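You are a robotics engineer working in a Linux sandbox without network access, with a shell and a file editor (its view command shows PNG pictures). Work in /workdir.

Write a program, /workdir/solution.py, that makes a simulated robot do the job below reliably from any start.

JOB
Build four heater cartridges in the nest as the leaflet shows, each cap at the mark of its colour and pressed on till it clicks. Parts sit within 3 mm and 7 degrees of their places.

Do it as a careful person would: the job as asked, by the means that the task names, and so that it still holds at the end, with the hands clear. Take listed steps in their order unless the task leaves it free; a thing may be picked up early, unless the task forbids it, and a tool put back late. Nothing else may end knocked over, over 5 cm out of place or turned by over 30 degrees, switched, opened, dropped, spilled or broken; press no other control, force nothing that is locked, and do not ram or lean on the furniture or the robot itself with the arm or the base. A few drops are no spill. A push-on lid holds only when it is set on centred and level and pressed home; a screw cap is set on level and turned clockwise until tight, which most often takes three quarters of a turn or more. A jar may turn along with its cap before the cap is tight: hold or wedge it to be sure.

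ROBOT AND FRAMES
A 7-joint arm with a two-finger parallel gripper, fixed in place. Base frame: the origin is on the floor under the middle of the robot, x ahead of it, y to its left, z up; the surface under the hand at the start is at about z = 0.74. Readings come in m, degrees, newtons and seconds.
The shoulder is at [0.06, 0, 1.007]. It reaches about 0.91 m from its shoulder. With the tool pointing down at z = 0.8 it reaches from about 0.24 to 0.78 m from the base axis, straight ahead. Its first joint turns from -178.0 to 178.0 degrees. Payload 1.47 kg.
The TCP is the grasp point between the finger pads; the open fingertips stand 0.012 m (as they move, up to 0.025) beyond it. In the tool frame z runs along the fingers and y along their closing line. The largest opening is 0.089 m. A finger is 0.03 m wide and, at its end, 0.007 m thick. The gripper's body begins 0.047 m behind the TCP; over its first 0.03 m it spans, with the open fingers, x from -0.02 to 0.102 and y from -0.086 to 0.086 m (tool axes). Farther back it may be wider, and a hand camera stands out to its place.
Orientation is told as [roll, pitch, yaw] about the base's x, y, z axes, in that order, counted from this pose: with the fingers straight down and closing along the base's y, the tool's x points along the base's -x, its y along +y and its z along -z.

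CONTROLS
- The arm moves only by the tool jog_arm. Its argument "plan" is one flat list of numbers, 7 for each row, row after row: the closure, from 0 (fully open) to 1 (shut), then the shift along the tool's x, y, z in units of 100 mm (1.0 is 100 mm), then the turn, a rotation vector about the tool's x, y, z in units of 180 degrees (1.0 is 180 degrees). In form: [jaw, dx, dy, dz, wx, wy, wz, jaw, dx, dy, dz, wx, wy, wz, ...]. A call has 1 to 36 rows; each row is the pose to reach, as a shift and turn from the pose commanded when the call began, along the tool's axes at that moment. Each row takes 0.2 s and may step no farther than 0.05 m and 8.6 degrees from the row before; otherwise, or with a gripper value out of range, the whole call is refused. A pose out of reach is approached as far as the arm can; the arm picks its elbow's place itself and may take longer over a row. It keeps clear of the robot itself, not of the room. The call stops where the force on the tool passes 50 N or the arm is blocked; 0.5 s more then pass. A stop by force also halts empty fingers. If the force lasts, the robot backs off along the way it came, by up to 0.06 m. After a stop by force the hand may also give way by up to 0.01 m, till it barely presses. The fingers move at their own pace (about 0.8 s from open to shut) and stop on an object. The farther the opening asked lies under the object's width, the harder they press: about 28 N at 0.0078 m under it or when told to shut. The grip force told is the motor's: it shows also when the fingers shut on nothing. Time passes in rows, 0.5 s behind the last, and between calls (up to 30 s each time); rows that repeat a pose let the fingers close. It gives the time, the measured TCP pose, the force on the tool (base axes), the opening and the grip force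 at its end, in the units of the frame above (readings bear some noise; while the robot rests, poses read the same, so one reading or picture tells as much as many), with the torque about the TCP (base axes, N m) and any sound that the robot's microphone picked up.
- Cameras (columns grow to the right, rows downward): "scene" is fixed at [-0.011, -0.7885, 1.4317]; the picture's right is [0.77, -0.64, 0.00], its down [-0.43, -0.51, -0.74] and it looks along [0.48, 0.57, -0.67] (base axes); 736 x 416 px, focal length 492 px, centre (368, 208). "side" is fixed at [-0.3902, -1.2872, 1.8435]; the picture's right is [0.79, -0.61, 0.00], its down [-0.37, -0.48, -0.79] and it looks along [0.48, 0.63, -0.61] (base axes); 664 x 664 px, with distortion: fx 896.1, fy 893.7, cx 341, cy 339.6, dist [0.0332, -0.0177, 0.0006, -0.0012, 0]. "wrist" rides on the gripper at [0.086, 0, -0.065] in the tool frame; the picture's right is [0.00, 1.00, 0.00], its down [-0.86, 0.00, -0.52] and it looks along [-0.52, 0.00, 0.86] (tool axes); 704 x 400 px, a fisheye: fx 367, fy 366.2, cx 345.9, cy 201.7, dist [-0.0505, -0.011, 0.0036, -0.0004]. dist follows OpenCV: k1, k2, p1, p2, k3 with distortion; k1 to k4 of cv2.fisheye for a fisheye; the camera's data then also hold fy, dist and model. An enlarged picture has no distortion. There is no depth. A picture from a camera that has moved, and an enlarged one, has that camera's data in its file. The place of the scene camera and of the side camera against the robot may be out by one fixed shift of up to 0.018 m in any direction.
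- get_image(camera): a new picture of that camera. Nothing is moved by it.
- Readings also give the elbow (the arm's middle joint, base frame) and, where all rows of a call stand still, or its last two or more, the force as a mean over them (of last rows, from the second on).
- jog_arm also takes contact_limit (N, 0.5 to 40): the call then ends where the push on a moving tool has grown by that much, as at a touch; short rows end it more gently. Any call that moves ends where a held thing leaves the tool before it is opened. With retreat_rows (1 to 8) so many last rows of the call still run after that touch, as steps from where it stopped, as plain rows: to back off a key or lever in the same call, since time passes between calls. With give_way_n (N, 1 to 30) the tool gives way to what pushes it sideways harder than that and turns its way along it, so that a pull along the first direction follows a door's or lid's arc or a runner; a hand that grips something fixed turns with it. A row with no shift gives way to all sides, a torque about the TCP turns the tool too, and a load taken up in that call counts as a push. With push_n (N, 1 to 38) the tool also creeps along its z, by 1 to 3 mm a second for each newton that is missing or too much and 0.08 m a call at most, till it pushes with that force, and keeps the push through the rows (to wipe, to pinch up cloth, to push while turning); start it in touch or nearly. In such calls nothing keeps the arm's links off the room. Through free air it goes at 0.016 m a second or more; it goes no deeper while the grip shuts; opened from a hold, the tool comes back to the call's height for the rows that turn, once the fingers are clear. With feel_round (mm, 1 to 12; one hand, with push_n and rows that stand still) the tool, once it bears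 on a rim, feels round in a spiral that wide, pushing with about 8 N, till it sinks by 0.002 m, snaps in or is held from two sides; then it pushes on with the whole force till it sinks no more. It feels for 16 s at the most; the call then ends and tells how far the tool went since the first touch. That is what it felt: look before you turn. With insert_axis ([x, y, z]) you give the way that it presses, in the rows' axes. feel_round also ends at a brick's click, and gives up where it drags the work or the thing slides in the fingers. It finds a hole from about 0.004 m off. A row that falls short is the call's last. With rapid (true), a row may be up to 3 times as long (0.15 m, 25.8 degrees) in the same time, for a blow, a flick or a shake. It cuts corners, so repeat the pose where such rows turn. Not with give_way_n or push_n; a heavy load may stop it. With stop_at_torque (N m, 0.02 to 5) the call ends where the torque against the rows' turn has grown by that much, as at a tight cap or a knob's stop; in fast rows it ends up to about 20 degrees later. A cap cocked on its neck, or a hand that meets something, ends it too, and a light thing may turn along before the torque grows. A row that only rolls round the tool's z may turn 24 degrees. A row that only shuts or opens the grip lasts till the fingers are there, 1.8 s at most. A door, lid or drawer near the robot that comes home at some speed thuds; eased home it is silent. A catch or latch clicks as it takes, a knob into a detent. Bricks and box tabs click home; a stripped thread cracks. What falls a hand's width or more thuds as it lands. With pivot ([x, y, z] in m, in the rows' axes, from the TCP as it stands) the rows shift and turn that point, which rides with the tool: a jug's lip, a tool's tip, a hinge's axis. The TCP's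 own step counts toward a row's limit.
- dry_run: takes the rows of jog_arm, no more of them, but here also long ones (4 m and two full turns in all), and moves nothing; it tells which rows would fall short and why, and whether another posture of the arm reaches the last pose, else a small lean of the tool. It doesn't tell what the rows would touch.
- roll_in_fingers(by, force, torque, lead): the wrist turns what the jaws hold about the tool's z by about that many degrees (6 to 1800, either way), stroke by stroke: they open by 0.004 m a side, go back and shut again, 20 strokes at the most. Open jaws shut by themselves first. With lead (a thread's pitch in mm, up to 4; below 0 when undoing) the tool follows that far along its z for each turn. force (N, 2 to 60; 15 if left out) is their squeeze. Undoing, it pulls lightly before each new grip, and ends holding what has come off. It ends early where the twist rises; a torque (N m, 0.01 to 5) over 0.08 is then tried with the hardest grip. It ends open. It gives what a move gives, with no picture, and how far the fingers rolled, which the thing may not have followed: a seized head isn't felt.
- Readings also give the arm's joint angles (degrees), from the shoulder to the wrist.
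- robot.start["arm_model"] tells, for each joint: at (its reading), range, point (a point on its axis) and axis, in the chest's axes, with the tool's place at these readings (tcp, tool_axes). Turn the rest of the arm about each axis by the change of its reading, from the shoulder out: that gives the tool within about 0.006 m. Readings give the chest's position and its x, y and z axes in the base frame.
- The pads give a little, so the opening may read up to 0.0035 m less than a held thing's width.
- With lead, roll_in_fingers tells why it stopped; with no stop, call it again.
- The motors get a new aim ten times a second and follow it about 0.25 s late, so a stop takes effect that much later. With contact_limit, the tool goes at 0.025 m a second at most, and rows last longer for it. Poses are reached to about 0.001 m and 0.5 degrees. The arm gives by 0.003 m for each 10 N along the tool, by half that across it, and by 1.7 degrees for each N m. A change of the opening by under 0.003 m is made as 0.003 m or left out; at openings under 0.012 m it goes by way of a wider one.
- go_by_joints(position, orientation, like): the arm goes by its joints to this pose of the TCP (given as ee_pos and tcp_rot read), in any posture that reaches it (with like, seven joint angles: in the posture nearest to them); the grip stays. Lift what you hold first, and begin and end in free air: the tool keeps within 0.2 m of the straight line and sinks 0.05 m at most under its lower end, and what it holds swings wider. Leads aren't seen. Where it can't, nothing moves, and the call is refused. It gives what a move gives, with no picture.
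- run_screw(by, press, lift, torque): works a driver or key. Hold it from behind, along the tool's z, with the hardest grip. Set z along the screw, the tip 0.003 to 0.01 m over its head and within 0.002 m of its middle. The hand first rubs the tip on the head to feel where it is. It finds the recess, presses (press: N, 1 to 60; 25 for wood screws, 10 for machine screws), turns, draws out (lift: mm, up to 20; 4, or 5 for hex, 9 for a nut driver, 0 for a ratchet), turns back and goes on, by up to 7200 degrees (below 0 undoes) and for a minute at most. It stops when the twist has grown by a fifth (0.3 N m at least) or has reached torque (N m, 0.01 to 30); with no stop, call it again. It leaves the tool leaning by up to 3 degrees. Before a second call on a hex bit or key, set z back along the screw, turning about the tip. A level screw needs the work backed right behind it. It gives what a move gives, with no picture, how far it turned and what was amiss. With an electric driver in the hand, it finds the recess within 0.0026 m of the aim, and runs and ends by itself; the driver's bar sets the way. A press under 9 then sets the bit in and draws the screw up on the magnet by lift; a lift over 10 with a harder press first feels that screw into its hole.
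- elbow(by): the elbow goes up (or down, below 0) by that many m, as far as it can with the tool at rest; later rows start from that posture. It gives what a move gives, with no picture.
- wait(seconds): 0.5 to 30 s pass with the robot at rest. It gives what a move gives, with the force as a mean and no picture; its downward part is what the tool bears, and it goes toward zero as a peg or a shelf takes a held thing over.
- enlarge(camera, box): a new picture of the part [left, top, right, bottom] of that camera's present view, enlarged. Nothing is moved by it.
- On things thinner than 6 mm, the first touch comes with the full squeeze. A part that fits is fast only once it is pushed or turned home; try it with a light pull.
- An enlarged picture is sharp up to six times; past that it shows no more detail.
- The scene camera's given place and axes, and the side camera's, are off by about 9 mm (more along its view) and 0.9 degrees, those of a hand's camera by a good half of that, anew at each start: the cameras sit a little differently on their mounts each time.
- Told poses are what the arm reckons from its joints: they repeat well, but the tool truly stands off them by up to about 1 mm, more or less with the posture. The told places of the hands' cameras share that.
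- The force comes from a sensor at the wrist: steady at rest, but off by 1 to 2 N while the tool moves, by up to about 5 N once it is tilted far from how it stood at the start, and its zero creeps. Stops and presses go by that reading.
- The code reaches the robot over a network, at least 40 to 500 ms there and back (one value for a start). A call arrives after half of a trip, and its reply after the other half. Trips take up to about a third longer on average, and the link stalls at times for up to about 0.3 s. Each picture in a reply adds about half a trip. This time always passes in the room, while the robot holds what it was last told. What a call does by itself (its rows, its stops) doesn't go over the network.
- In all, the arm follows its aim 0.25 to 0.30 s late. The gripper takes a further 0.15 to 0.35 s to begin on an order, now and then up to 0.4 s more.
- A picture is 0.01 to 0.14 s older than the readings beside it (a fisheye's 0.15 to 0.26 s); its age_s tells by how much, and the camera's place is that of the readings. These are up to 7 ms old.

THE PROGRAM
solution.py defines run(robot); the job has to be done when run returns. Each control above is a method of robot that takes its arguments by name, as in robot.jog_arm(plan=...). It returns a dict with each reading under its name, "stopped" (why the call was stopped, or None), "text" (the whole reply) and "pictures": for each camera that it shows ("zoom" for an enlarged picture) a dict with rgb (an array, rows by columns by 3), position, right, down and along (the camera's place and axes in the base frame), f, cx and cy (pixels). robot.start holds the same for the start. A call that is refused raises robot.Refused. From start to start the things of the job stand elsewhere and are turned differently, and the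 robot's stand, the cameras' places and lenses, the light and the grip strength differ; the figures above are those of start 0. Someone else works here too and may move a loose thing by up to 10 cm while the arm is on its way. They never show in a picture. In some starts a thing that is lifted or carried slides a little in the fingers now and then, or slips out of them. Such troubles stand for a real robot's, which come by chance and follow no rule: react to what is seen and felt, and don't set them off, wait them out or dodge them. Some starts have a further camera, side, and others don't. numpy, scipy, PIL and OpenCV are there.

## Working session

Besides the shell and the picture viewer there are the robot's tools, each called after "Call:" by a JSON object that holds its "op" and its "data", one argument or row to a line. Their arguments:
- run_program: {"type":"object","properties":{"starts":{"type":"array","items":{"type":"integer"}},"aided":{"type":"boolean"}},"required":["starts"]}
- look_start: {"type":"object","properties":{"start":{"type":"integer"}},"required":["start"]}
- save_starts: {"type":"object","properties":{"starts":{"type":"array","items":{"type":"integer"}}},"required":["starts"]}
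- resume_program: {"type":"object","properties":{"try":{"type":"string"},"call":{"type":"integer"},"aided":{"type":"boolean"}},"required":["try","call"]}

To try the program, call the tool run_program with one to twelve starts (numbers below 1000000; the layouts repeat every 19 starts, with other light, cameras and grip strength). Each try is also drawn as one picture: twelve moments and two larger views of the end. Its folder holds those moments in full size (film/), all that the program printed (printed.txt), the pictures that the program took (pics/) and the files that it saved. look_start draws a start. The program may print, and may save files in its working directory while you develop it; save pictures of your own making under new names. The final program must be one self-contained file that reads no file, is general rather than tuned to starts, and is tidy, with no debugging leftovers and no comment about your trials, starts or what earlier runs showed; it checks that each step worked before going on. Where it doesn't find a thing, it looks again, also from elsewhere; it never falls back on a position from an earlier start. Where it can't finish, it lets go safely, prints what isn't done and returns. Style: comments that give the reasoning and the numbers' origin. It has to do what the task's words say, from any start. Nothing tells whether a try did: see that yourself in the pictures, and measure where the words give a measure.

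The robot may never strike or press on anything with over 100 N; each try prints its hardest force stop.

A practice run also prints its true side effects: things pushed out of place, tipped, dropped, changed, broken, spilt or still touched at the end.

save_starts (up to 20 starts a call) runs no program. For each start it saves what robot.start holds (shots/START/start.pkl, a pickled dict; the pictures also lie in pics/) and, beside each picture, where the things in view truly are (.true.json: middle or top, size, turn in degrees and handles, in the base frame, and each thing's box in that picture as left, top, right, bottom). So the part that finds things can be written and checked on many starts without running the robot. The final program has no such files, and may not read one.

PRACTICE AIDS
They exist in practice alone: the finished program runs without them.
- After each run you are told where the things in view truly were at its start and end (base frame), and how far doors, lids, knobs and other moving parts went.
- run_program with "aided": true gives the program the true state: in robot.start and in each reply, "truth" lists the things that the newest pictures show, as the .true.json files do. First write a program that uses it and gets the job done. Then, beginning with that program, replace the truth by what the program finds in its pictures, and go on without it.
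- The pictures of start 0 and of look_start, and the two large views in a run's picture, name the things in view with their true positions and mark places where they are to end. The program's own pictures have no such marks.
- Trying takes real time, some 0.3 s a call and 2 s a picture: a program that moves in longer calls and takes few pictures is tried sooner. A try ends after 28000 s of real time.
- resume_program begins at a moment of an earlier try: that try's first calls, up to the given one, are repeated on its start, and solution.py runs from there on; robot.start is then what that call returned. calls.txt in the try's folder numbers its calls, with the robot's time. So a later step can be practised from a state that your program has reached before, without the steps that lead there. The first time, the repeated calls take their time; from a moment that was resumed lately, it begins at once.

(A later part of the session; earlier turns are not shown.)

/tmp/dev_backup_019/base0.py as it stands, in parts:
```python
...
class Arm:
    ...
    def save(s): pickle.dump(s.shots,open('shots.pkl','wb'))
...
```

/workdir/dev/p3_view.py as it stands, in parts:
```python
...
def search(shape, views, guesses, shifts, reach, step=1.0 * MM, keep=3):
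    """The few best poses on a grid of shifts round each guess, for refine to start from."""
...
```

View /workdir/runs/049_start10017/film.png

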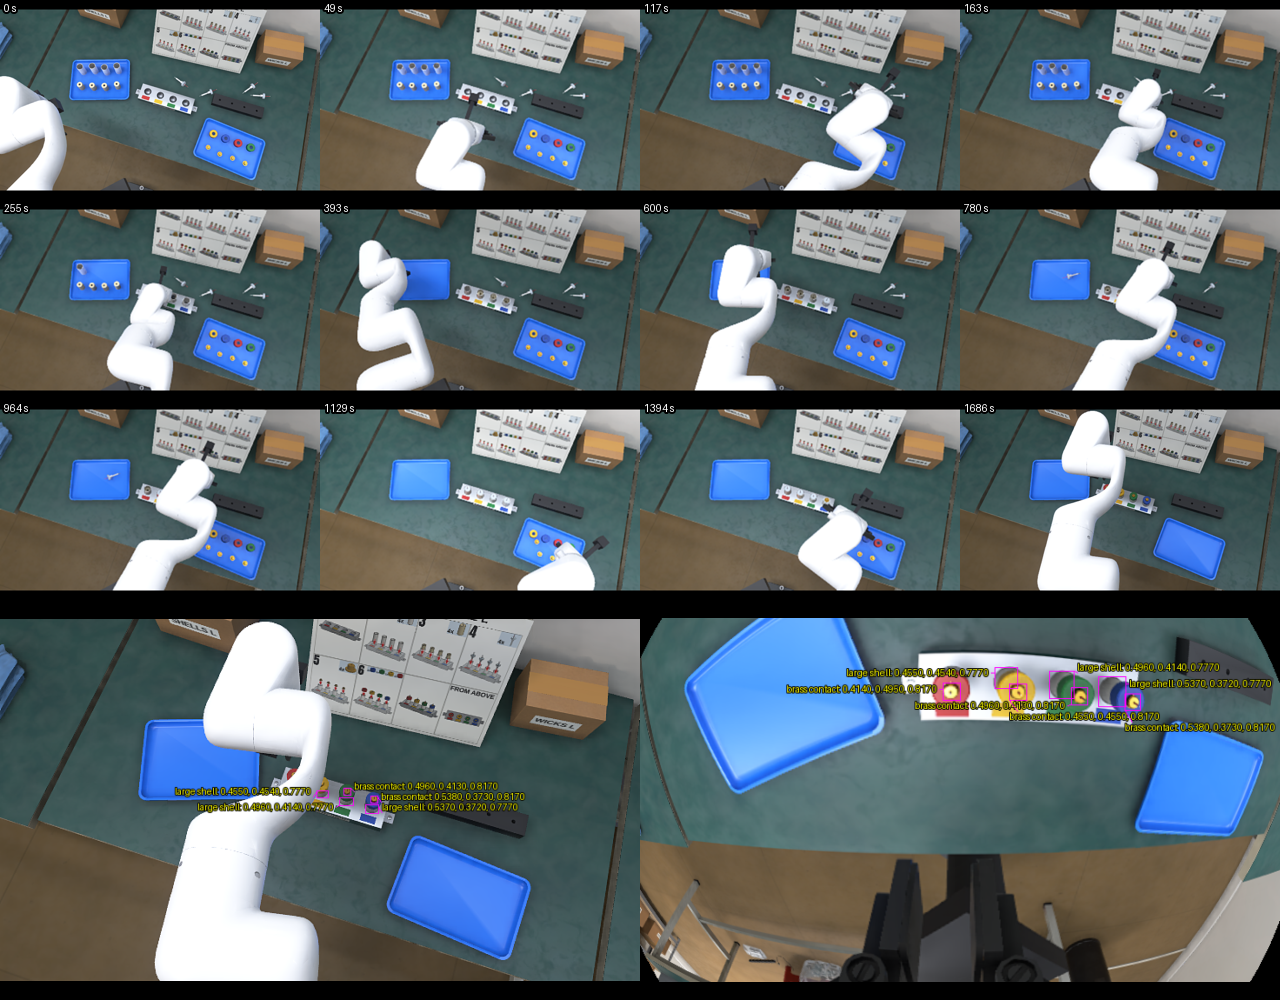

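View /tmp/b.png

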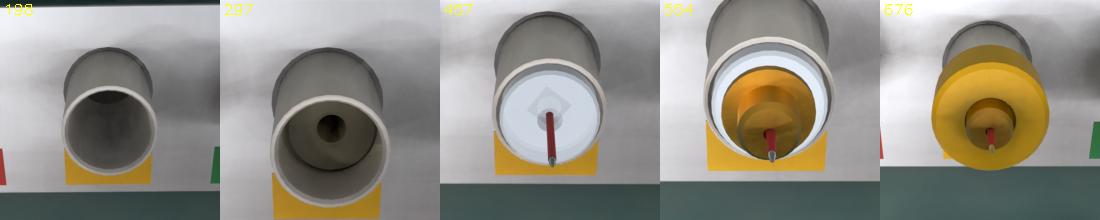

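```bash
cd /workdir && grep -n "short of the" solution.py; head -c 1200 runs/049_start10017/calls.txt; echo; awk '{print}' runs/049_start10017/calls.txt | cut -c1-170 | awk 'NR>=560' | grep -n -i -E "contact_limit|stopp" | head -60; ls runs/049_start10017/pics | wc -l
```

```text
1476:        """A picture from short of the overview serves too, since it comes with the camera's place."""
1675:            raise Trouble(f"the fingers met something short of the {shape.name}")
1 1.1 s wait
2 1.2 s get_image
3 4.0 s go_by_joints
4 5.1 s wait
5 5.2 s get_image
6 7.3 s go_by_joints
7 8.5 s wait
8 8.6 s get_image
9 10.7 s go_by_joints
10 11.8 s wait
11 11.9 s get_image
12 14.3 s go_by_joints
13 15.4 s wait
14 15.5 s get_image
15 18.2 s go_by_joints
16 19.4 s wait
17 19.7 s get_image
18 21.5 s go_by_joints
19 22.6 s wait
20 22.7 s get_image
21 25.3 s go_by_joints
22 26.4 s wait
23 26.6 s get_image
24 28.2 s go_by_joints
25 29.3 s wait
26 29.5 s get_image
27 31.7 s go_by_joints
28 32.9 s wait
29 33.0 s get_image
30 34.5 s jog_arm
31 35.8 s jog_arm
32 38.1 s go_by_joints
33 39.2 s wait
34 39.4 s get_image
35 40.7 s go_by_joints
36 41.8 s wait
37 41.9 s get_image
38 43.4 s go_by_joints
39 44.5 s wait
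40 44.6 s get_image
41 46.3 s go_by_joints
42 47.4 s wait
43 47.5 s get_image
44 49.1 s go_by_joints
45 50.2 s wait
46 50.3 s get_image
47 52.6 s go_by_joints
48 53.7 s wait
49 53.8 s get_image
50 55.5 s go_by_joints
51 56.6 s wait
52 56.7 s get_image
53 58.9 s go_by_joints
54 60.0 s wait
55 60.1 s get_image
56 62.7 s go_by_joints
57 63.9 s wait
58 64.0 s get_image
59 65.2 s go_by_joints
60 66.4 s wait
61 66.5 s get_image
62 68.1 s go_by_joints
63 69.2 s wait
64 69.
520
```

```bash
cd /workdir && n=$(grep -n "short of the" solution.py | head -1 | cut -d: -f1); sed -n "$((n-70)),$((n+30))p" solution.py
```

```text
        """The tool's pose high over the bench with the camera looking at a point from above."""
        shoulder = self.arm.model.shoulder
        distance, direction = apart(target, shoulder), azimuth(target - shoulder)
        # Any nearer and the elbow leans back against the robot's pole; any farther and the arm is at full stretch.
        camera = np.clip(distance, 0.44, 0.66)
        # With a lean of 31 degrees the camera looks straight down, from 0.04 m beyond the TCP and
        # 0.4 m over the bench. 8 degrees less keep the point away from the fingers in the picture.
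        lean = 23 + np.degrees(np.arctan2(distance - camera, 0.4))
        return (at_height(shoulder + (camera - 0.04) * heading(direction), BENCH + self.OVERVIEW),
                hand_facing(direction, lean))

    def expect_held(self):
        """Empty jaws stand at the opening asked with no force, or are shut on each other."""
        for _ in range(2):
            if not self.held or (self.arm.grip_force > Arm.IDLE_GRIP and self.arm.gap > self.hold.width / 2):
                return
            self.arm.set_opening(self.arm.opening)
        lost, self.held = self.held, None
        raise Trouble(f"the {lost.shape.name} is not in the fingers")

    def feel(self, move, *pose, **options):
        """Runs a move and gives the reason if it was stopped. The robot's own alarm that a
        part has left the fingers can be false, so the grip decides that."""
        for _ in range(4):
            stopped = move(*pose, **options)
            self.expect_held()
            if "left the tool" not in (stopped or ""):
                break
        return stopped

    def go(self, move, *pose):
        stopped = self.feel(move, *pose)
        if stopped:
            raise Trouble(f"the arm was stopped on its way: {stopped}")

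    def swing(self, p, R):
        self.go(self.arm.swing, p, R, self.arm.model.solve(p[None], R[None])[0][0])

    def travel(self, p, R, may_detour=True):
        """Up, across and down to a pose in free air."""
        arm, shoulder, load = self.arm, self.arm.model.shoulder, []
        if self.held:
            spine, radii = self.held.shape.spine(self.hold.p, self.hold.axis)
            load = [spine + radii[:, None] * side for side in (X, -X, UP, -UP)]
        passage = Passage(Room(self.survey, self.known()), arm, load)
        start, end = passage.ends(p, R, 15 * MM)
        q = arm.model.solve(end[None], R[None])[0][0]
        turns = np.array([arm.R, *arm.joint_path(q)[1][1:-1], R])
        straight = passage.raised(np.linspace(start, end, len(turns)), turns, 15 * MM)
        near = np.abs(q - arm.joints).max() < 0.3
        swing = None if near else passage.swing(p, R)
        if swing:
            start, end, q = swing
            if start[2] > arm.p[2] + 2 * MM:
                self.go(arm.move, start)
            self.go(arm.swing, end, R, q)
        elif may_detour and not (near and passage.clear(straight, turns)):
            # Just in front of the nest the hand is clear of the leaflet and still well over the bench.
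            between, distance = azimuth(arm.p + p - 2 * shoulder), max(apart(self.nest.middle, shoulder) - 0.08, 0.4)
            self.travel(at_height(shoulder + distance * heading(between), BENCH + 0.25), hand_facing(between), False)
            self.travel(p, R, False)
        else:
            corners = [0, -1] if near else slice(None)
            self.go(arm.follow, [*zip(straight[corners], turns[corners]), (p, R)])
        if np.linalg.norm(arm.p - p) > 1.5 * MM:
            self.go(arm.move, p, R)
        if np.linalg.norm(arm.p - p) > 4 * MM or angle_between(arm.R[:, 2], R[:, 2]) > 3:
            raise Trouble("the arm did not get to where it was sent")

    def go_to_look(self, target):
        """A picture from short of the overview serves too, since it comes with the camera's place."""
        try:
            (self.travel if self.survey else self.swing)(*self.overview(target))
        except Trouble as trouble:
            print(f"on the way to a look: {trouble}")
            self.clear_hand()

    # ----- finding things -----

    def find_the_nest(self):
        """Looks round till the nest is found and the camera calibrated on it."""
        problem = "the nest is nowhere to be seen"
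        for distance, direction in itertools.product((0.36, 0.5, 0.65), (15, -15, -45, 45, 75)):
            try:
                self.swing(*self.overview(self.arm.model.shoulder + distance * heading(direction)))
                self.nest = find_nest(self.eyes.wide())
                if self.nest:
                    return self.calibrate_on_nest()
            except Trouble as trouble:
                problem = str(trouble)
                self.arm.move(at_height(self.arm.p, BENCH + self.OVERVIEW))
        raise GiveUp(problem)

    def calibrate_on_nest(self):
        """Gives the pictures of the whole bench that were taken on the way."""
        # Turning and leaning the hand about the marks tells the camera's shift from its tilt.
        marks, views = np.mean(list(self.nest.marks.values()), axis=0), []
        for facing, lean, distance in ((0, 25, 0.27), (-60, 0, 0.21), (-120, 20, 0.25), (-50, -15, 0.27),
                                       (0, 0, 0.20), (50, 25, 0.21), (120, 0, 0.23), (65, -10, 0.28)):
            R = hand_facing(azimuth(self.nest.back) + facing, lean)
            self.swing(marks - R @ (self.eyes.mount + distance * CAMERA_AXES[:, 2]), R)
```

```bash
cd /workdir && sed -n 1635,1700p solution.py; ls runs/049_start10017/pics | grep png | tr '\n' ' ' | tail -c 1800; echo; awk '$2>1090 && $2<1520' runs/049_start10017/calls.txt | awk '{printf "%s:%s:%s ", $1,$2,$4}' | sed 's/jog_arm/j/g; s/go_by_joints/G/g; s/get_image/I/g; s/wait/w/g'
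```

```text
    def on_hand(self, shape, colour):
        """The loose parts that would do for this bore. If none is in sight, looks anew from other places."""
        for shift in (None, 0.06, -0.06, 0):
            if shift is not None:
                self.take_stock(self.look_over_bench(shift))
            parts = [part for part in self.loose if part.shape is shape and part.colour in ("", colour)]
            if parts:
                return parts
        raise GiveUp("none is to be seen")

    # ----- handling -----

    def pick(self, part, reach):
        """Looks at the part from just above, takes it and lifts it free."""
        arm, shape, hold = self.arm, part.shape, reach.hold
        self.failures.append(reach)     # till it has worked
        arm.set_opening(hold.opening)
        self.travel(reach.p + self.HOVER * way_out(reach.R), reach.R)
        self.loose.remove(part)
        view = self.eyes.close_up([part], 10 * MM)
        view.in_the_way = self.around(part.middle)
        if part.plumb:
            pose = best_fit(shape, [view], search(shape, [view], [part.pose], (X, Y), 8 * MM), tipping=False)
        else:
            # Two views gave a lying part's slope better than this one can, and its height to the tray's floor.
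            poses = []
            for height in (0, -TRAY_FLOOR, TRAY_FLOOR):
                guesses = [Pose(part.pose.p + height * UP, turn(UP, angle) @ part.pose.axis) for angle in (0, -3, 3)]
                poses += [refine(shape, [view], start, (X, Y), across(start.axis)[:1])
                          for start in search(shape, [view], guesses, (X, Y), 8 * MM, keep=5)]
            # A long outline fits nearly as well when shifted along itself, so each mm of shift costs a little.
            price = np.array([0.01, 0.01, 0.02]) / MM
            pose = max(poses, key=lambda pose: pose.fit - np.linalg.norm((pose.p - part.pose.p) * price))
        if pose.fit < self.GOOD_FIT or (shape is CAP and cap_colour(view, pose) != part.colour):
            raise Trouble(f"the {shape.name} is no longer where it was seen")
        if shape is SHELL and part.upright and not looks_open(view, pose):
            raise Trouble("the shell stands upside down")
        p, R = hold.tool_pose_near(pose, reach.R)
        self.go(arm.move, p + 0.6 * self.HOVER * way_out(R), R)
        if arm.move(p, R, contact_limit=5) and np.linalg.norm(arm.p - p) > 2 * MM:
            raise Trouble(f"the fingers met something short of the {shape.name}")
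        arm.set_opening(max(hold.width - shape.squeeze * MM, 0))
        # A rigid part reads at most its width. A tray's wall would add 3.5 mm, and the tray would come along.
        if arm.gap > hold.width + 1.5 * MM:
            arm.set_opening(hold.opening)
            raise Trouble(f"the fingers closed on more than the {shape.name}")
        # The pads centre the part between them; in their plane it is where the arm has really got to.
        place, axis = np.where(Y, [hold.p, hold.axis], [pose.p - arm.p, pose.axis] @ arm.R)
        self.held, self.hold = part, replace(hold, p=place, axis=unit_vector(axis))
        self.expect_held()
        self.failures.pop()
        self.go(arm.move, p + self.HOVER * way_out(R), R)

    def let_go(self):
        self.held = None
        self.arm.set_opening(self.hold.width + 10 * MM)
        self.go(self.arm.move, self.arm.p + self.HOVER * way_out(self.arm.R))

    def pose_in_hand(self):
        return Pose(self.arm.p + self.arm.R @ self.hold.p, self.arm.R @ self.hold.axis)

    def lay_down(self, reach):
        """Lets the held part go where the reach has it, and sees how it has come to lie."""
        self.failures.append(reach)     # till it has worked
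        self.travel(reach.p + 25 * MM * UP, reach.R)
        self.feel(self.arm.move, reach.p - 1.5 * MM * UP, reach.R, contact_limit=3)
om.png 424_wrist.png 427_wrist.png 430_wrist.png 433_wrist.png 436_wrist.png 439_wrist.png 442_wrist.png 447_wrist.png 450_wrist.png 453_wrist.png 456_wrist.png 459_zoom.png 463_zoom.png 468_zoom.png 482_zoom.png 486_zoom.png 491_zoom.png 500_zoom.png 504_zoom.png 511_zoom.png 516_zoom.png 531_zoom.png 534_zoom.png 539_zoom.png 548_zoom.png 559_zoom.png 562_zoom.png 566_zoom.png 570_wrist.png 574_wrist.png 578_wrist.png 581_wrist.png 584_wrist.png 587_wrist.png 590_wrist.png 593_wrist.png 596_wrist.png 599_wrist.png 602_wrist.png 608_zoom.png 622_zoom.png 625_zoom.png 630_zoom.png 642_zoom.png 646_zoom.png 653_zoom.png 664_zoom.png 673_zoom.png 683_zoom.png 686_zoom.png 690_zoom.png 695_wrist.png 699_wrist.png 702_wrist.png 705_wrist.png 708_wrist.png 711_wrist.png 714_wrist.png 717_wrist.png 720_wrist.png 723_wrist.png 726_wrist.png 732_zoom.png 741_zoom.png 745_zoom.png 751_zoom.png 756_zoom.png 761_zoom.png 765_wrist.png 769_wrist.png 772_wrist.png 775_wrist.png 778_wrist.png 781_wrist.png 784_wrist.png 787_wrist.png 790_wrist.png 793_wrist.png 796_wrist.png 799_zoom.png 802_zoom.png 807_zoom.png 815_zoom.png 819_wrist.png 823_wrist.png 826_wrist.png 829_wrist.png 832_wrist.png 835_wrist.png 838_wrist.png 841_wrist.png 844_wrist.png 847_wrist.png 850_wrist.png 853_zoom.png 857_zoom.png 863_zoom.png 870_zoom.png 874_wrist.png 877_wrist.png 880_wrist.png 883_wrist.png 886_wrist.png 889_wrist.png 893_wrist.png 896_wrist.png 899_wrist.png 902_wrist.png 905_wrist.png 910_zoom.png 913_zoom.png 918_zoom.png 927_zoom.png 931_zoom.png 936_zoom.png 941_zoom.png 948_zoom.png 952_wrist.png 955_wrist.png 959_wrist.png 962_wrist.png 965_wrist.png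 968_wrist.png 971_wrist.png 975_wrist.png 978_wrist.png 981_wrist.png 984_wrist.png 987_zoom.png 990_zoom.png 994_zoom.png 998_zoom.png 
771:1090.1:I 772:1092.3:G 773:1093.5:w 774:1093.6:I 775:1095.1:G 776:1096.2:w 777:1096.3:I 778:1098.0:G 779:1099.2:w 780:1099.3:I 781:1102.2:j 782:1103.3:w 783:1103.5:I 784:1105.5:G 785:1106.6:w 786:1106.7:I 787:1108.0:G 788:1109.1:w 789:1109.2:I 790:1110.9:G 791:1112.0:w 792:1112.1:I 793:1119.1:G 794:1120.2:w 795:1120.4:enlarge 796:1122.5:G 797:1124.4:j 798:1125.5:w 799:1125.6:enlarge 800:1128.9:j 801:1131.9:G 802:1133.2:j 803:1134.3:w 804:1134.4:enlarge 805:1135.8:j 806:1137.6:j 807:1138.7:j 808:1140.0:j 809:1143.1:G 810:1144.2:w 811:1144.4:enlarge 812:1147.0:j 813:1149.4:G 814:1150.5:w 815:1150.7:I 816:1152.2:G 817:1153.3:w 818:1153.5:I 819:1155.0:G 820:1156.1:w 821:1156.2:I 822:1157.7:G 823:1158.8:w 824:1159.0:I 825:1161.2:G 826:1162.3:w 827:1162.4:I 828:1163.9:G 829:1165.1:w 830:1165.2:I 831:1167.5:G 832:1169.4:j 833:1170.5:w 834:1170.7:I 835:1173.0:j 836:1174.2:w 837:1174.3:I 838:1176.2:G 839:1177.3:w 840:1177.4:I 841:1179.5:G 842:1180.6:w 843:1180.8:I 844:1182.6:G 845:1183.7:w 846:1183.8:I 847:1190.1:G 848:1192.1:j 849:1193.2:w 850:1193.3:enlarge 851:1194.8:G 852:1196.0:w 853:1196.1:enlarge 854:1199.4:j 855:1201.0:G 856:1202.2:j 857:1203.4:w 858:1203.5:enlarge 859:1204.9:j 860:1206.6:j 861:1208.5:j 862:1209.6:j 863:1211.0:j 864:1212.5:G 865:1213.6:j 866:1214.7:w 867:1214.8:enlarge 868:1216.2:j 869:1218.4:j 870:1219.6:w 871:1219.7:enlarge 872:1221.7:j 873:1222.8:j 874:1224.2:j 875:1225.4:w 876:1225.5:enlarge 877:1227.4:j 878:1229.2:G 879:1230.4:j 880:1231.6:w 881:1231.7:enlarge 882:1233.2:j 883:1235.0:j 884:1236.1:j 885:1237.4:j 886:1239.4:G 887:1240.6:w 888:1240.7:enlarge 889:1243.2:j 890:1245.6:G 891:1246.8:w 892:1246.9:I 893:1249.0:G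 894:1250.2:w 895:1250.3:I 896:1252.6:G 897:1253.7:w 898:1253.8:I 899:1256.2:G 900:1257.3:w 901:1257.4:I 902:1258.8:G 903:1259.9:w 904:1260.1:I 905:1261.5:G 906:1262.7:w 907:1262.8:I 908:1264.5:G 909:1265.6:w 910:1265.7:I 911:1268.9:j 912:1270.0:j 913:1271.1:w 914:1271.2:I 915:1273.9:G 916:1275.1:w 917:1275.2:I 918:1276.6:G 919:1277.7:w 920:1277.8:I 921:1280.3:G 922:1281.4:w 923:1281.5:I 924:1288.4:G 925:1289.5:w 926:1289.7:enlarge 927:1291.0:G 928:1292.1:w 929:1292.2:enlarge 930:1302.1:G 931:1304.0:j 932:1305.1:w 933:1305.2:enlarge 934:1307.4:G 935:1309.2:j 936:1310.4:w 937:1310.5:enlarge 938:1322.5:j 939:1324.6:G 940:1326.7:j 941:1327.8:w 942:1327.9:enlarge 943:1329.3:j 944:1331.1:j 945:1332.2:j 946:1333.5:j 947:1335.7:G 948:1337.6:j 949:1338.7:w 950:1338.9:enlarge 951:1341.3:j 952:1343.7:G 953:1344.9:w 954:1345.0:I 955:1346.3:G 956:1347.5:w 957:1347.6:I 958:1349.1:G 959:1350.2:w 960:1350.4:I 961:1351.9:G 962:1353.0:w 963:1353.2:I 964:1354.6:G 965:1356.5:j 966:1357.6:w 967:1357.7:I 968:1359.4:G 969:1360.5:w 970:1360.7:I 971:1363.0:G 972:1364.1:w 973:1364.2:I 974:1367.2:j 975:1368.5:w 976:1368.6:I 977:1370.5:G 978:1371.6:w 979:1371.7:I 980:1373.8:G 981:1374.9:w 982:1375.0:I 983:1377.5:G 984:1378.6:w 985:1378.7:I 986:1386.5:G 987:1387.6:w 988:1387.8:enlarge 989:1389.1:G 990:1390.2:w 991:1390.4:enlarge 992:1394.4:j 993:1395.5:j 994:1396.7:w 995:1396.8:enlarge 996:1399.0:j 997:1400.1:w 998:1400.2:enlarge 999:1403.3:j 1000:1404.9:G 1001:1406.2:j 1002:1407.3:w 1003:1407.4:enlarge 1004:1408.9:j 1005:1410.6:j 1006:1412.4:j 1007:1413.5:j 1008:1414.9:j 1009:1417.1:G 1010:1419.0:j 1011:1420.1:w 1012:1420.2:enlarge 1013:1421.7:j 1014:1424.0:j 1015:1425.1:w 1016:1425.2:enlarge 1017:1427.3:j 1018:1428.3:j 1019:1429.9:j 1020:1431.0:w 1021:1431.1:enlarge 1022:1432.8:j 1023:1435.1:G 1024:1437.2:j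 1025:1438.3:w 1026:1438.5:enlarge 1027:1439.9:j 1028:1441.6:j 1029:1443.3:j 1030:1444.4:j 1031:1446.0:j 1032:1447.5:G 1033:1448.6:j 1034:1449.7:w 1035:1449.9:enlarge 1036:1451.3:j 1037:1453.5:j 1038:1454.6:w 1039:1454.7:enlarge 1040:1456.7:j 1041:1457.8:j 1042:1459.3:j 1043:1460.5:w 1044:1460.6:enlarge 1045:1462.3:j 1046:1465.0:G 1047:1467.1:j 1048:1468.2:w 1049:1468.3:enlarge 1050:1469.8:j 1051:1471.5:j 1052:1473.1:j 1053:1474.2:j 1054:1475.7:j 1055:1477.4:G 1056:1478.5:j 1057:1479.8:w 1058:1479.9:enlarge 1059:1481.4:j 1060:1483.9:j 1061:1485.0:w 1062:1485.1:enlarge 1063:1487.1:j 1064:1488.2:j 1065:1489.7:j 1066:1490.8:w 1067:1491.0:enlarge 1068:1493.3:j 1069:1495.1:G 1070:1496.4:j 1071:1497.5:w 1072:1497.6:enlarge 1073:1499.1:j 1074:1500.8:j 1075:1503.2:j 1076:1504.3:j 1077:1505.7:j 1078:1507.1:G 1079:1508.2:j 1080:1509.3:w 1081:1509.5:enlarge 1082:1510.9:j 1083:1513.5:j 1084:1514.6:w 1085:1514.8:enlarge 1086:1516.5:j 1087:1517.6:j 1088:1519.1:j 
```

```bash
cd /workdir && python3 - <<'E'
import glob,re,json
from PIL import Image, ImageDraw
fs=sorted(glob.glob('runs/049_start10017/pics/*_zoom.png'),key=lambda f:int(re.search(r'(\d+)_zoom',f).group(1)))
fs=[f for f in fs if 790<=int(re.search(r'(\d+)_zoom',f).group(1))<=1015]
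W=210
im=Image.new('RGB',(W*7,W*((len(fs)+6)//7)))
for i,f in enumerate(fs):
    a=Image.open(f).convert('RGB'); a.thumbnail((W,W))
    ImageDraw.Draw(a).text((2,2),f.split('/')[-1][:-9],fill='yellow')
    im.paste(a,(W*(i%7),W*(i//7)))
im.save('/tmp/a.png'); print(len(fs),im.size)
E
```

```text
22 (1470, 840)
```

View /tmp/a.png

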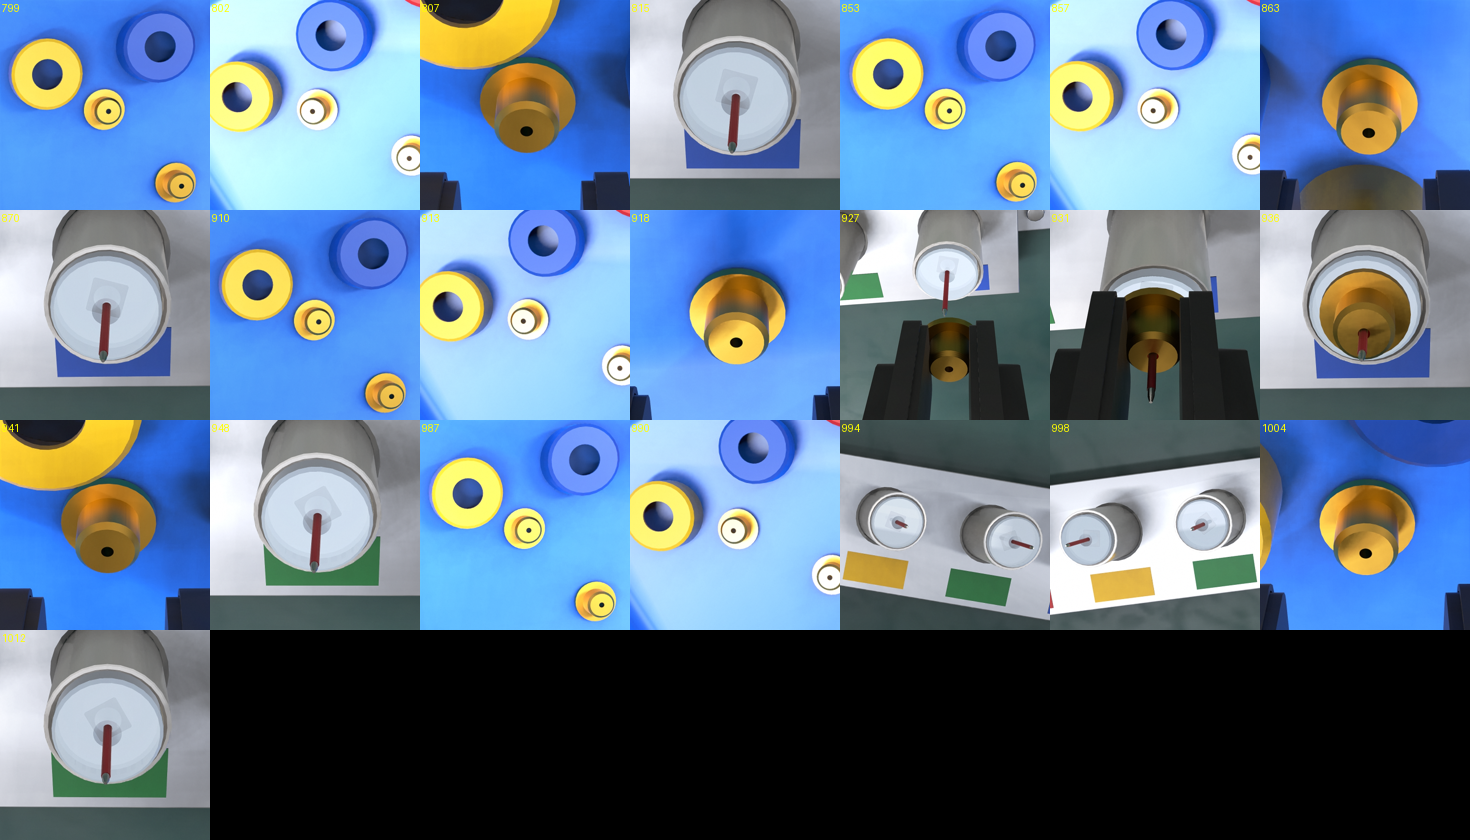

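```bash
cd /workdir && python3 - <<'E'
import glob,re,json
from PIL import Image, ImageDraw
fs=sorted(glob.glob('runs/049_start10017/pics/*.png'),key=lambda f:int(re.search(r'/(\d+)_[a-z]+.png',f).group(1)))
fs=[f for f in fs if 1000<=int(re.search(r'/(\d+)_[a-z]+.png',f).group(1))<=1130 and 'zoom' in f]
W=210
im=Image.new('RGB',(W*7,W*((len(fs)+6)//7)))
for i,f in enumerate(fs):
    a=Image.open(f).convert('RGB'); a.thumbnail((W,W))
    ImageDraw.Draw(a).text((2,2),f.split('/')[-1][:-9],fill='yellow')
    im.paste(a,(W*(i%7),W*(i//7)))
im.save('/tmp/a.png'); print(len(fs),im.size)
E
grep -n "^class \|^def \|    def " solution.py | sed -n 60,200p
```

```text
17 (1470, 630)
603:def any_pose(shape, views, middle):
620:class Nest:
623:    def __init__(self, middle, back, colours):
630:    def point(self, along, back, height):
634:def level_grid(centre, along, half_sizes, cell):
640:def hue_distance(hue, colour):
644:def colour_patches(view, grid, colour):
664:def find_nest(view):
679:def mark_pixel(view, guess, along, colour):
694:def calibrate(views, nest):
704:        def misses(x):
726:def disc(radius):
731:def tidy(mask, operation, radius):
735:def log_colours(view):
739:def surface_kinds(view, mat_colour):
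750:def shows_from_above(view, points):
754:def tray_outline(blue):
769:class Survey:
772:    def __init__(self, views, nest, first=None):
817:    def level(self, height):
831:    def cells(self, points):
837:    def room_over(self, floor, height):
843:    def newcomers(self, known):
863:    def spots(self, floor, height, upright):
874:    def best_views(self, point):
880:    def clearance(self, shape, pose, extreme):
886:    def rests(self, shape, pose):
891:    def settled(self, shape, pose, doubt=HEIGHT_DOUBT):
896:    def find(self, shape, rises, floors, taken, least_fit):
923:    def ready_parts(self, shape, taken):
928:    def suspects(self, shape, taken):
933:    def slim(self):
941:class Part:
947:    def middle(self):
951:    def plumb(self):
955:    def upright(self):
958:    def covers(self, point):
963:def looks_open(view, pose):
972:def cap_colour(view, pose):
989:def hand_points(gap):
1010:class Room:
1016:    def __init__(self, survey, parts):
1028:    def crowding(self, points, margins):
1036:    def hand_crowding(self, p, R, gap):
1041:    def brink(self):
1047:    def openness(self, shoulder):
1058:    def free_spots(self, shoulder, count=5):
1068:class Passage:
1071:    def __init__(self, room, arm, load):
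1075:    def raised(self, ps, Rs, lift):
1079:    def ends(self, p, R, lift):
1082:    def clear(self, ps, Rs):
1087:    def swing(self, p, R):
1103:class Hold:
1113:    def tilt(self):
1116:    def tool_poses(self, pose):
1123:    def tool_pose_near(self, pose, R):
1130:def rim_holds(shape, tilt, askew=0, grip=0, widest=8):
1150:def face_holds(side):
1157:def way_out(R):
1162:def seated_pose(shape, bore):
1166:def release_height(shape, hold, bore):
1174:class Reach:
1183:class Planner:
1187:    def __init__(self, model, survey, parts, failures):
1191:    def strain(self, p, R):
1199:    def cheapest(self, groups):
1209:    def priced(self, room, hold, p, R, costs):
1217:    def reaches(self, holds, pose):
1222:    def insertions(self, shape, holds, bore):
1229:    def picks(self, families, pose):
1232:    def plan(self, part, bore):
1262:    def lies(self, shape):
1266:            def resting(direction, rise):
1284:    def laying(self, hold, lies):
1297:    def raking(self, part):
1326:class Eyes:
1329:    def __init__(self, robot, arm):
1336:    def view(self, picture):
1347:    def keep_still(self):
1351:    def wide(self):
1355:    def close_up(self, parts, margin):
1372:class Builder:
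1378:    def __init__(self, robot):
1390:    def built(self):
1393:    def known(self):
1396:    def planner(self, without=None):
1400:    def around(self, point):
1405:    def overview(self, target):
1417:    def expect_held(self):
1426:    def feel(self, move, *pose, **options):
1436:    def go(self, move, *pose):
1441:    def swing(self, p, R):
1444:    def travel(self, p, R, may_detour=True):
1475:    def go_to_look(self, target):
1485:    def find_the_nest(self):
1499:    def calibrate_on_nest(self):
1514:    def look_over_bench(self, shift=0.0):
1524:    def missing(self, shape):
1527:    def next_shape(self, colour):
1530:    def lacking(self, shape):
1534:    def take_stock(self, views):
1555:    def hiding_places(self):
1557:        def at(spot):
1560:        def unknown(spot):
1572:    def inspect(self, guesses):
1590:    def believable(self, part):
1607:    def measured(self, guess, views):
1631:    def agreement(shape, views, pose):
1635:    def on_hand(self, shape, colour):
1647:    def pick(self, part, reach):
1688:    def let_go(self):
1693:    def pose_in_hand(self):
1696:    def lay_down(self, reach):
1707:    def rake(self, part):
1733:    def put_down(self):
1749:    def clear_hand(self):
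1757:    def in_nest(self, colour):
1761:    def held_shape(self):
1765:    def see_held(self, colour):
1793:    def guide(self, colour):
1800:    def see_guide(self, colour, view):
1809:    def see_target(self, colour, view):
1818:    def wick_has_lodged(self, colour):
1828:    def insert(self, colour):
1863:    def look_into(self, shape, colour):
1872:    def is_empty(self, colour):
1878:    def see_seated(self, shape, colour):
1891:    def press_cap(self, cap):
1913:    def finish_part(self, colour):
1927:    def fit_part(self, colour):
1947:    def build_in(self, shape, colour):
1971:    def build(self):
1982:    def report(self):
1991:def run(robot):
```

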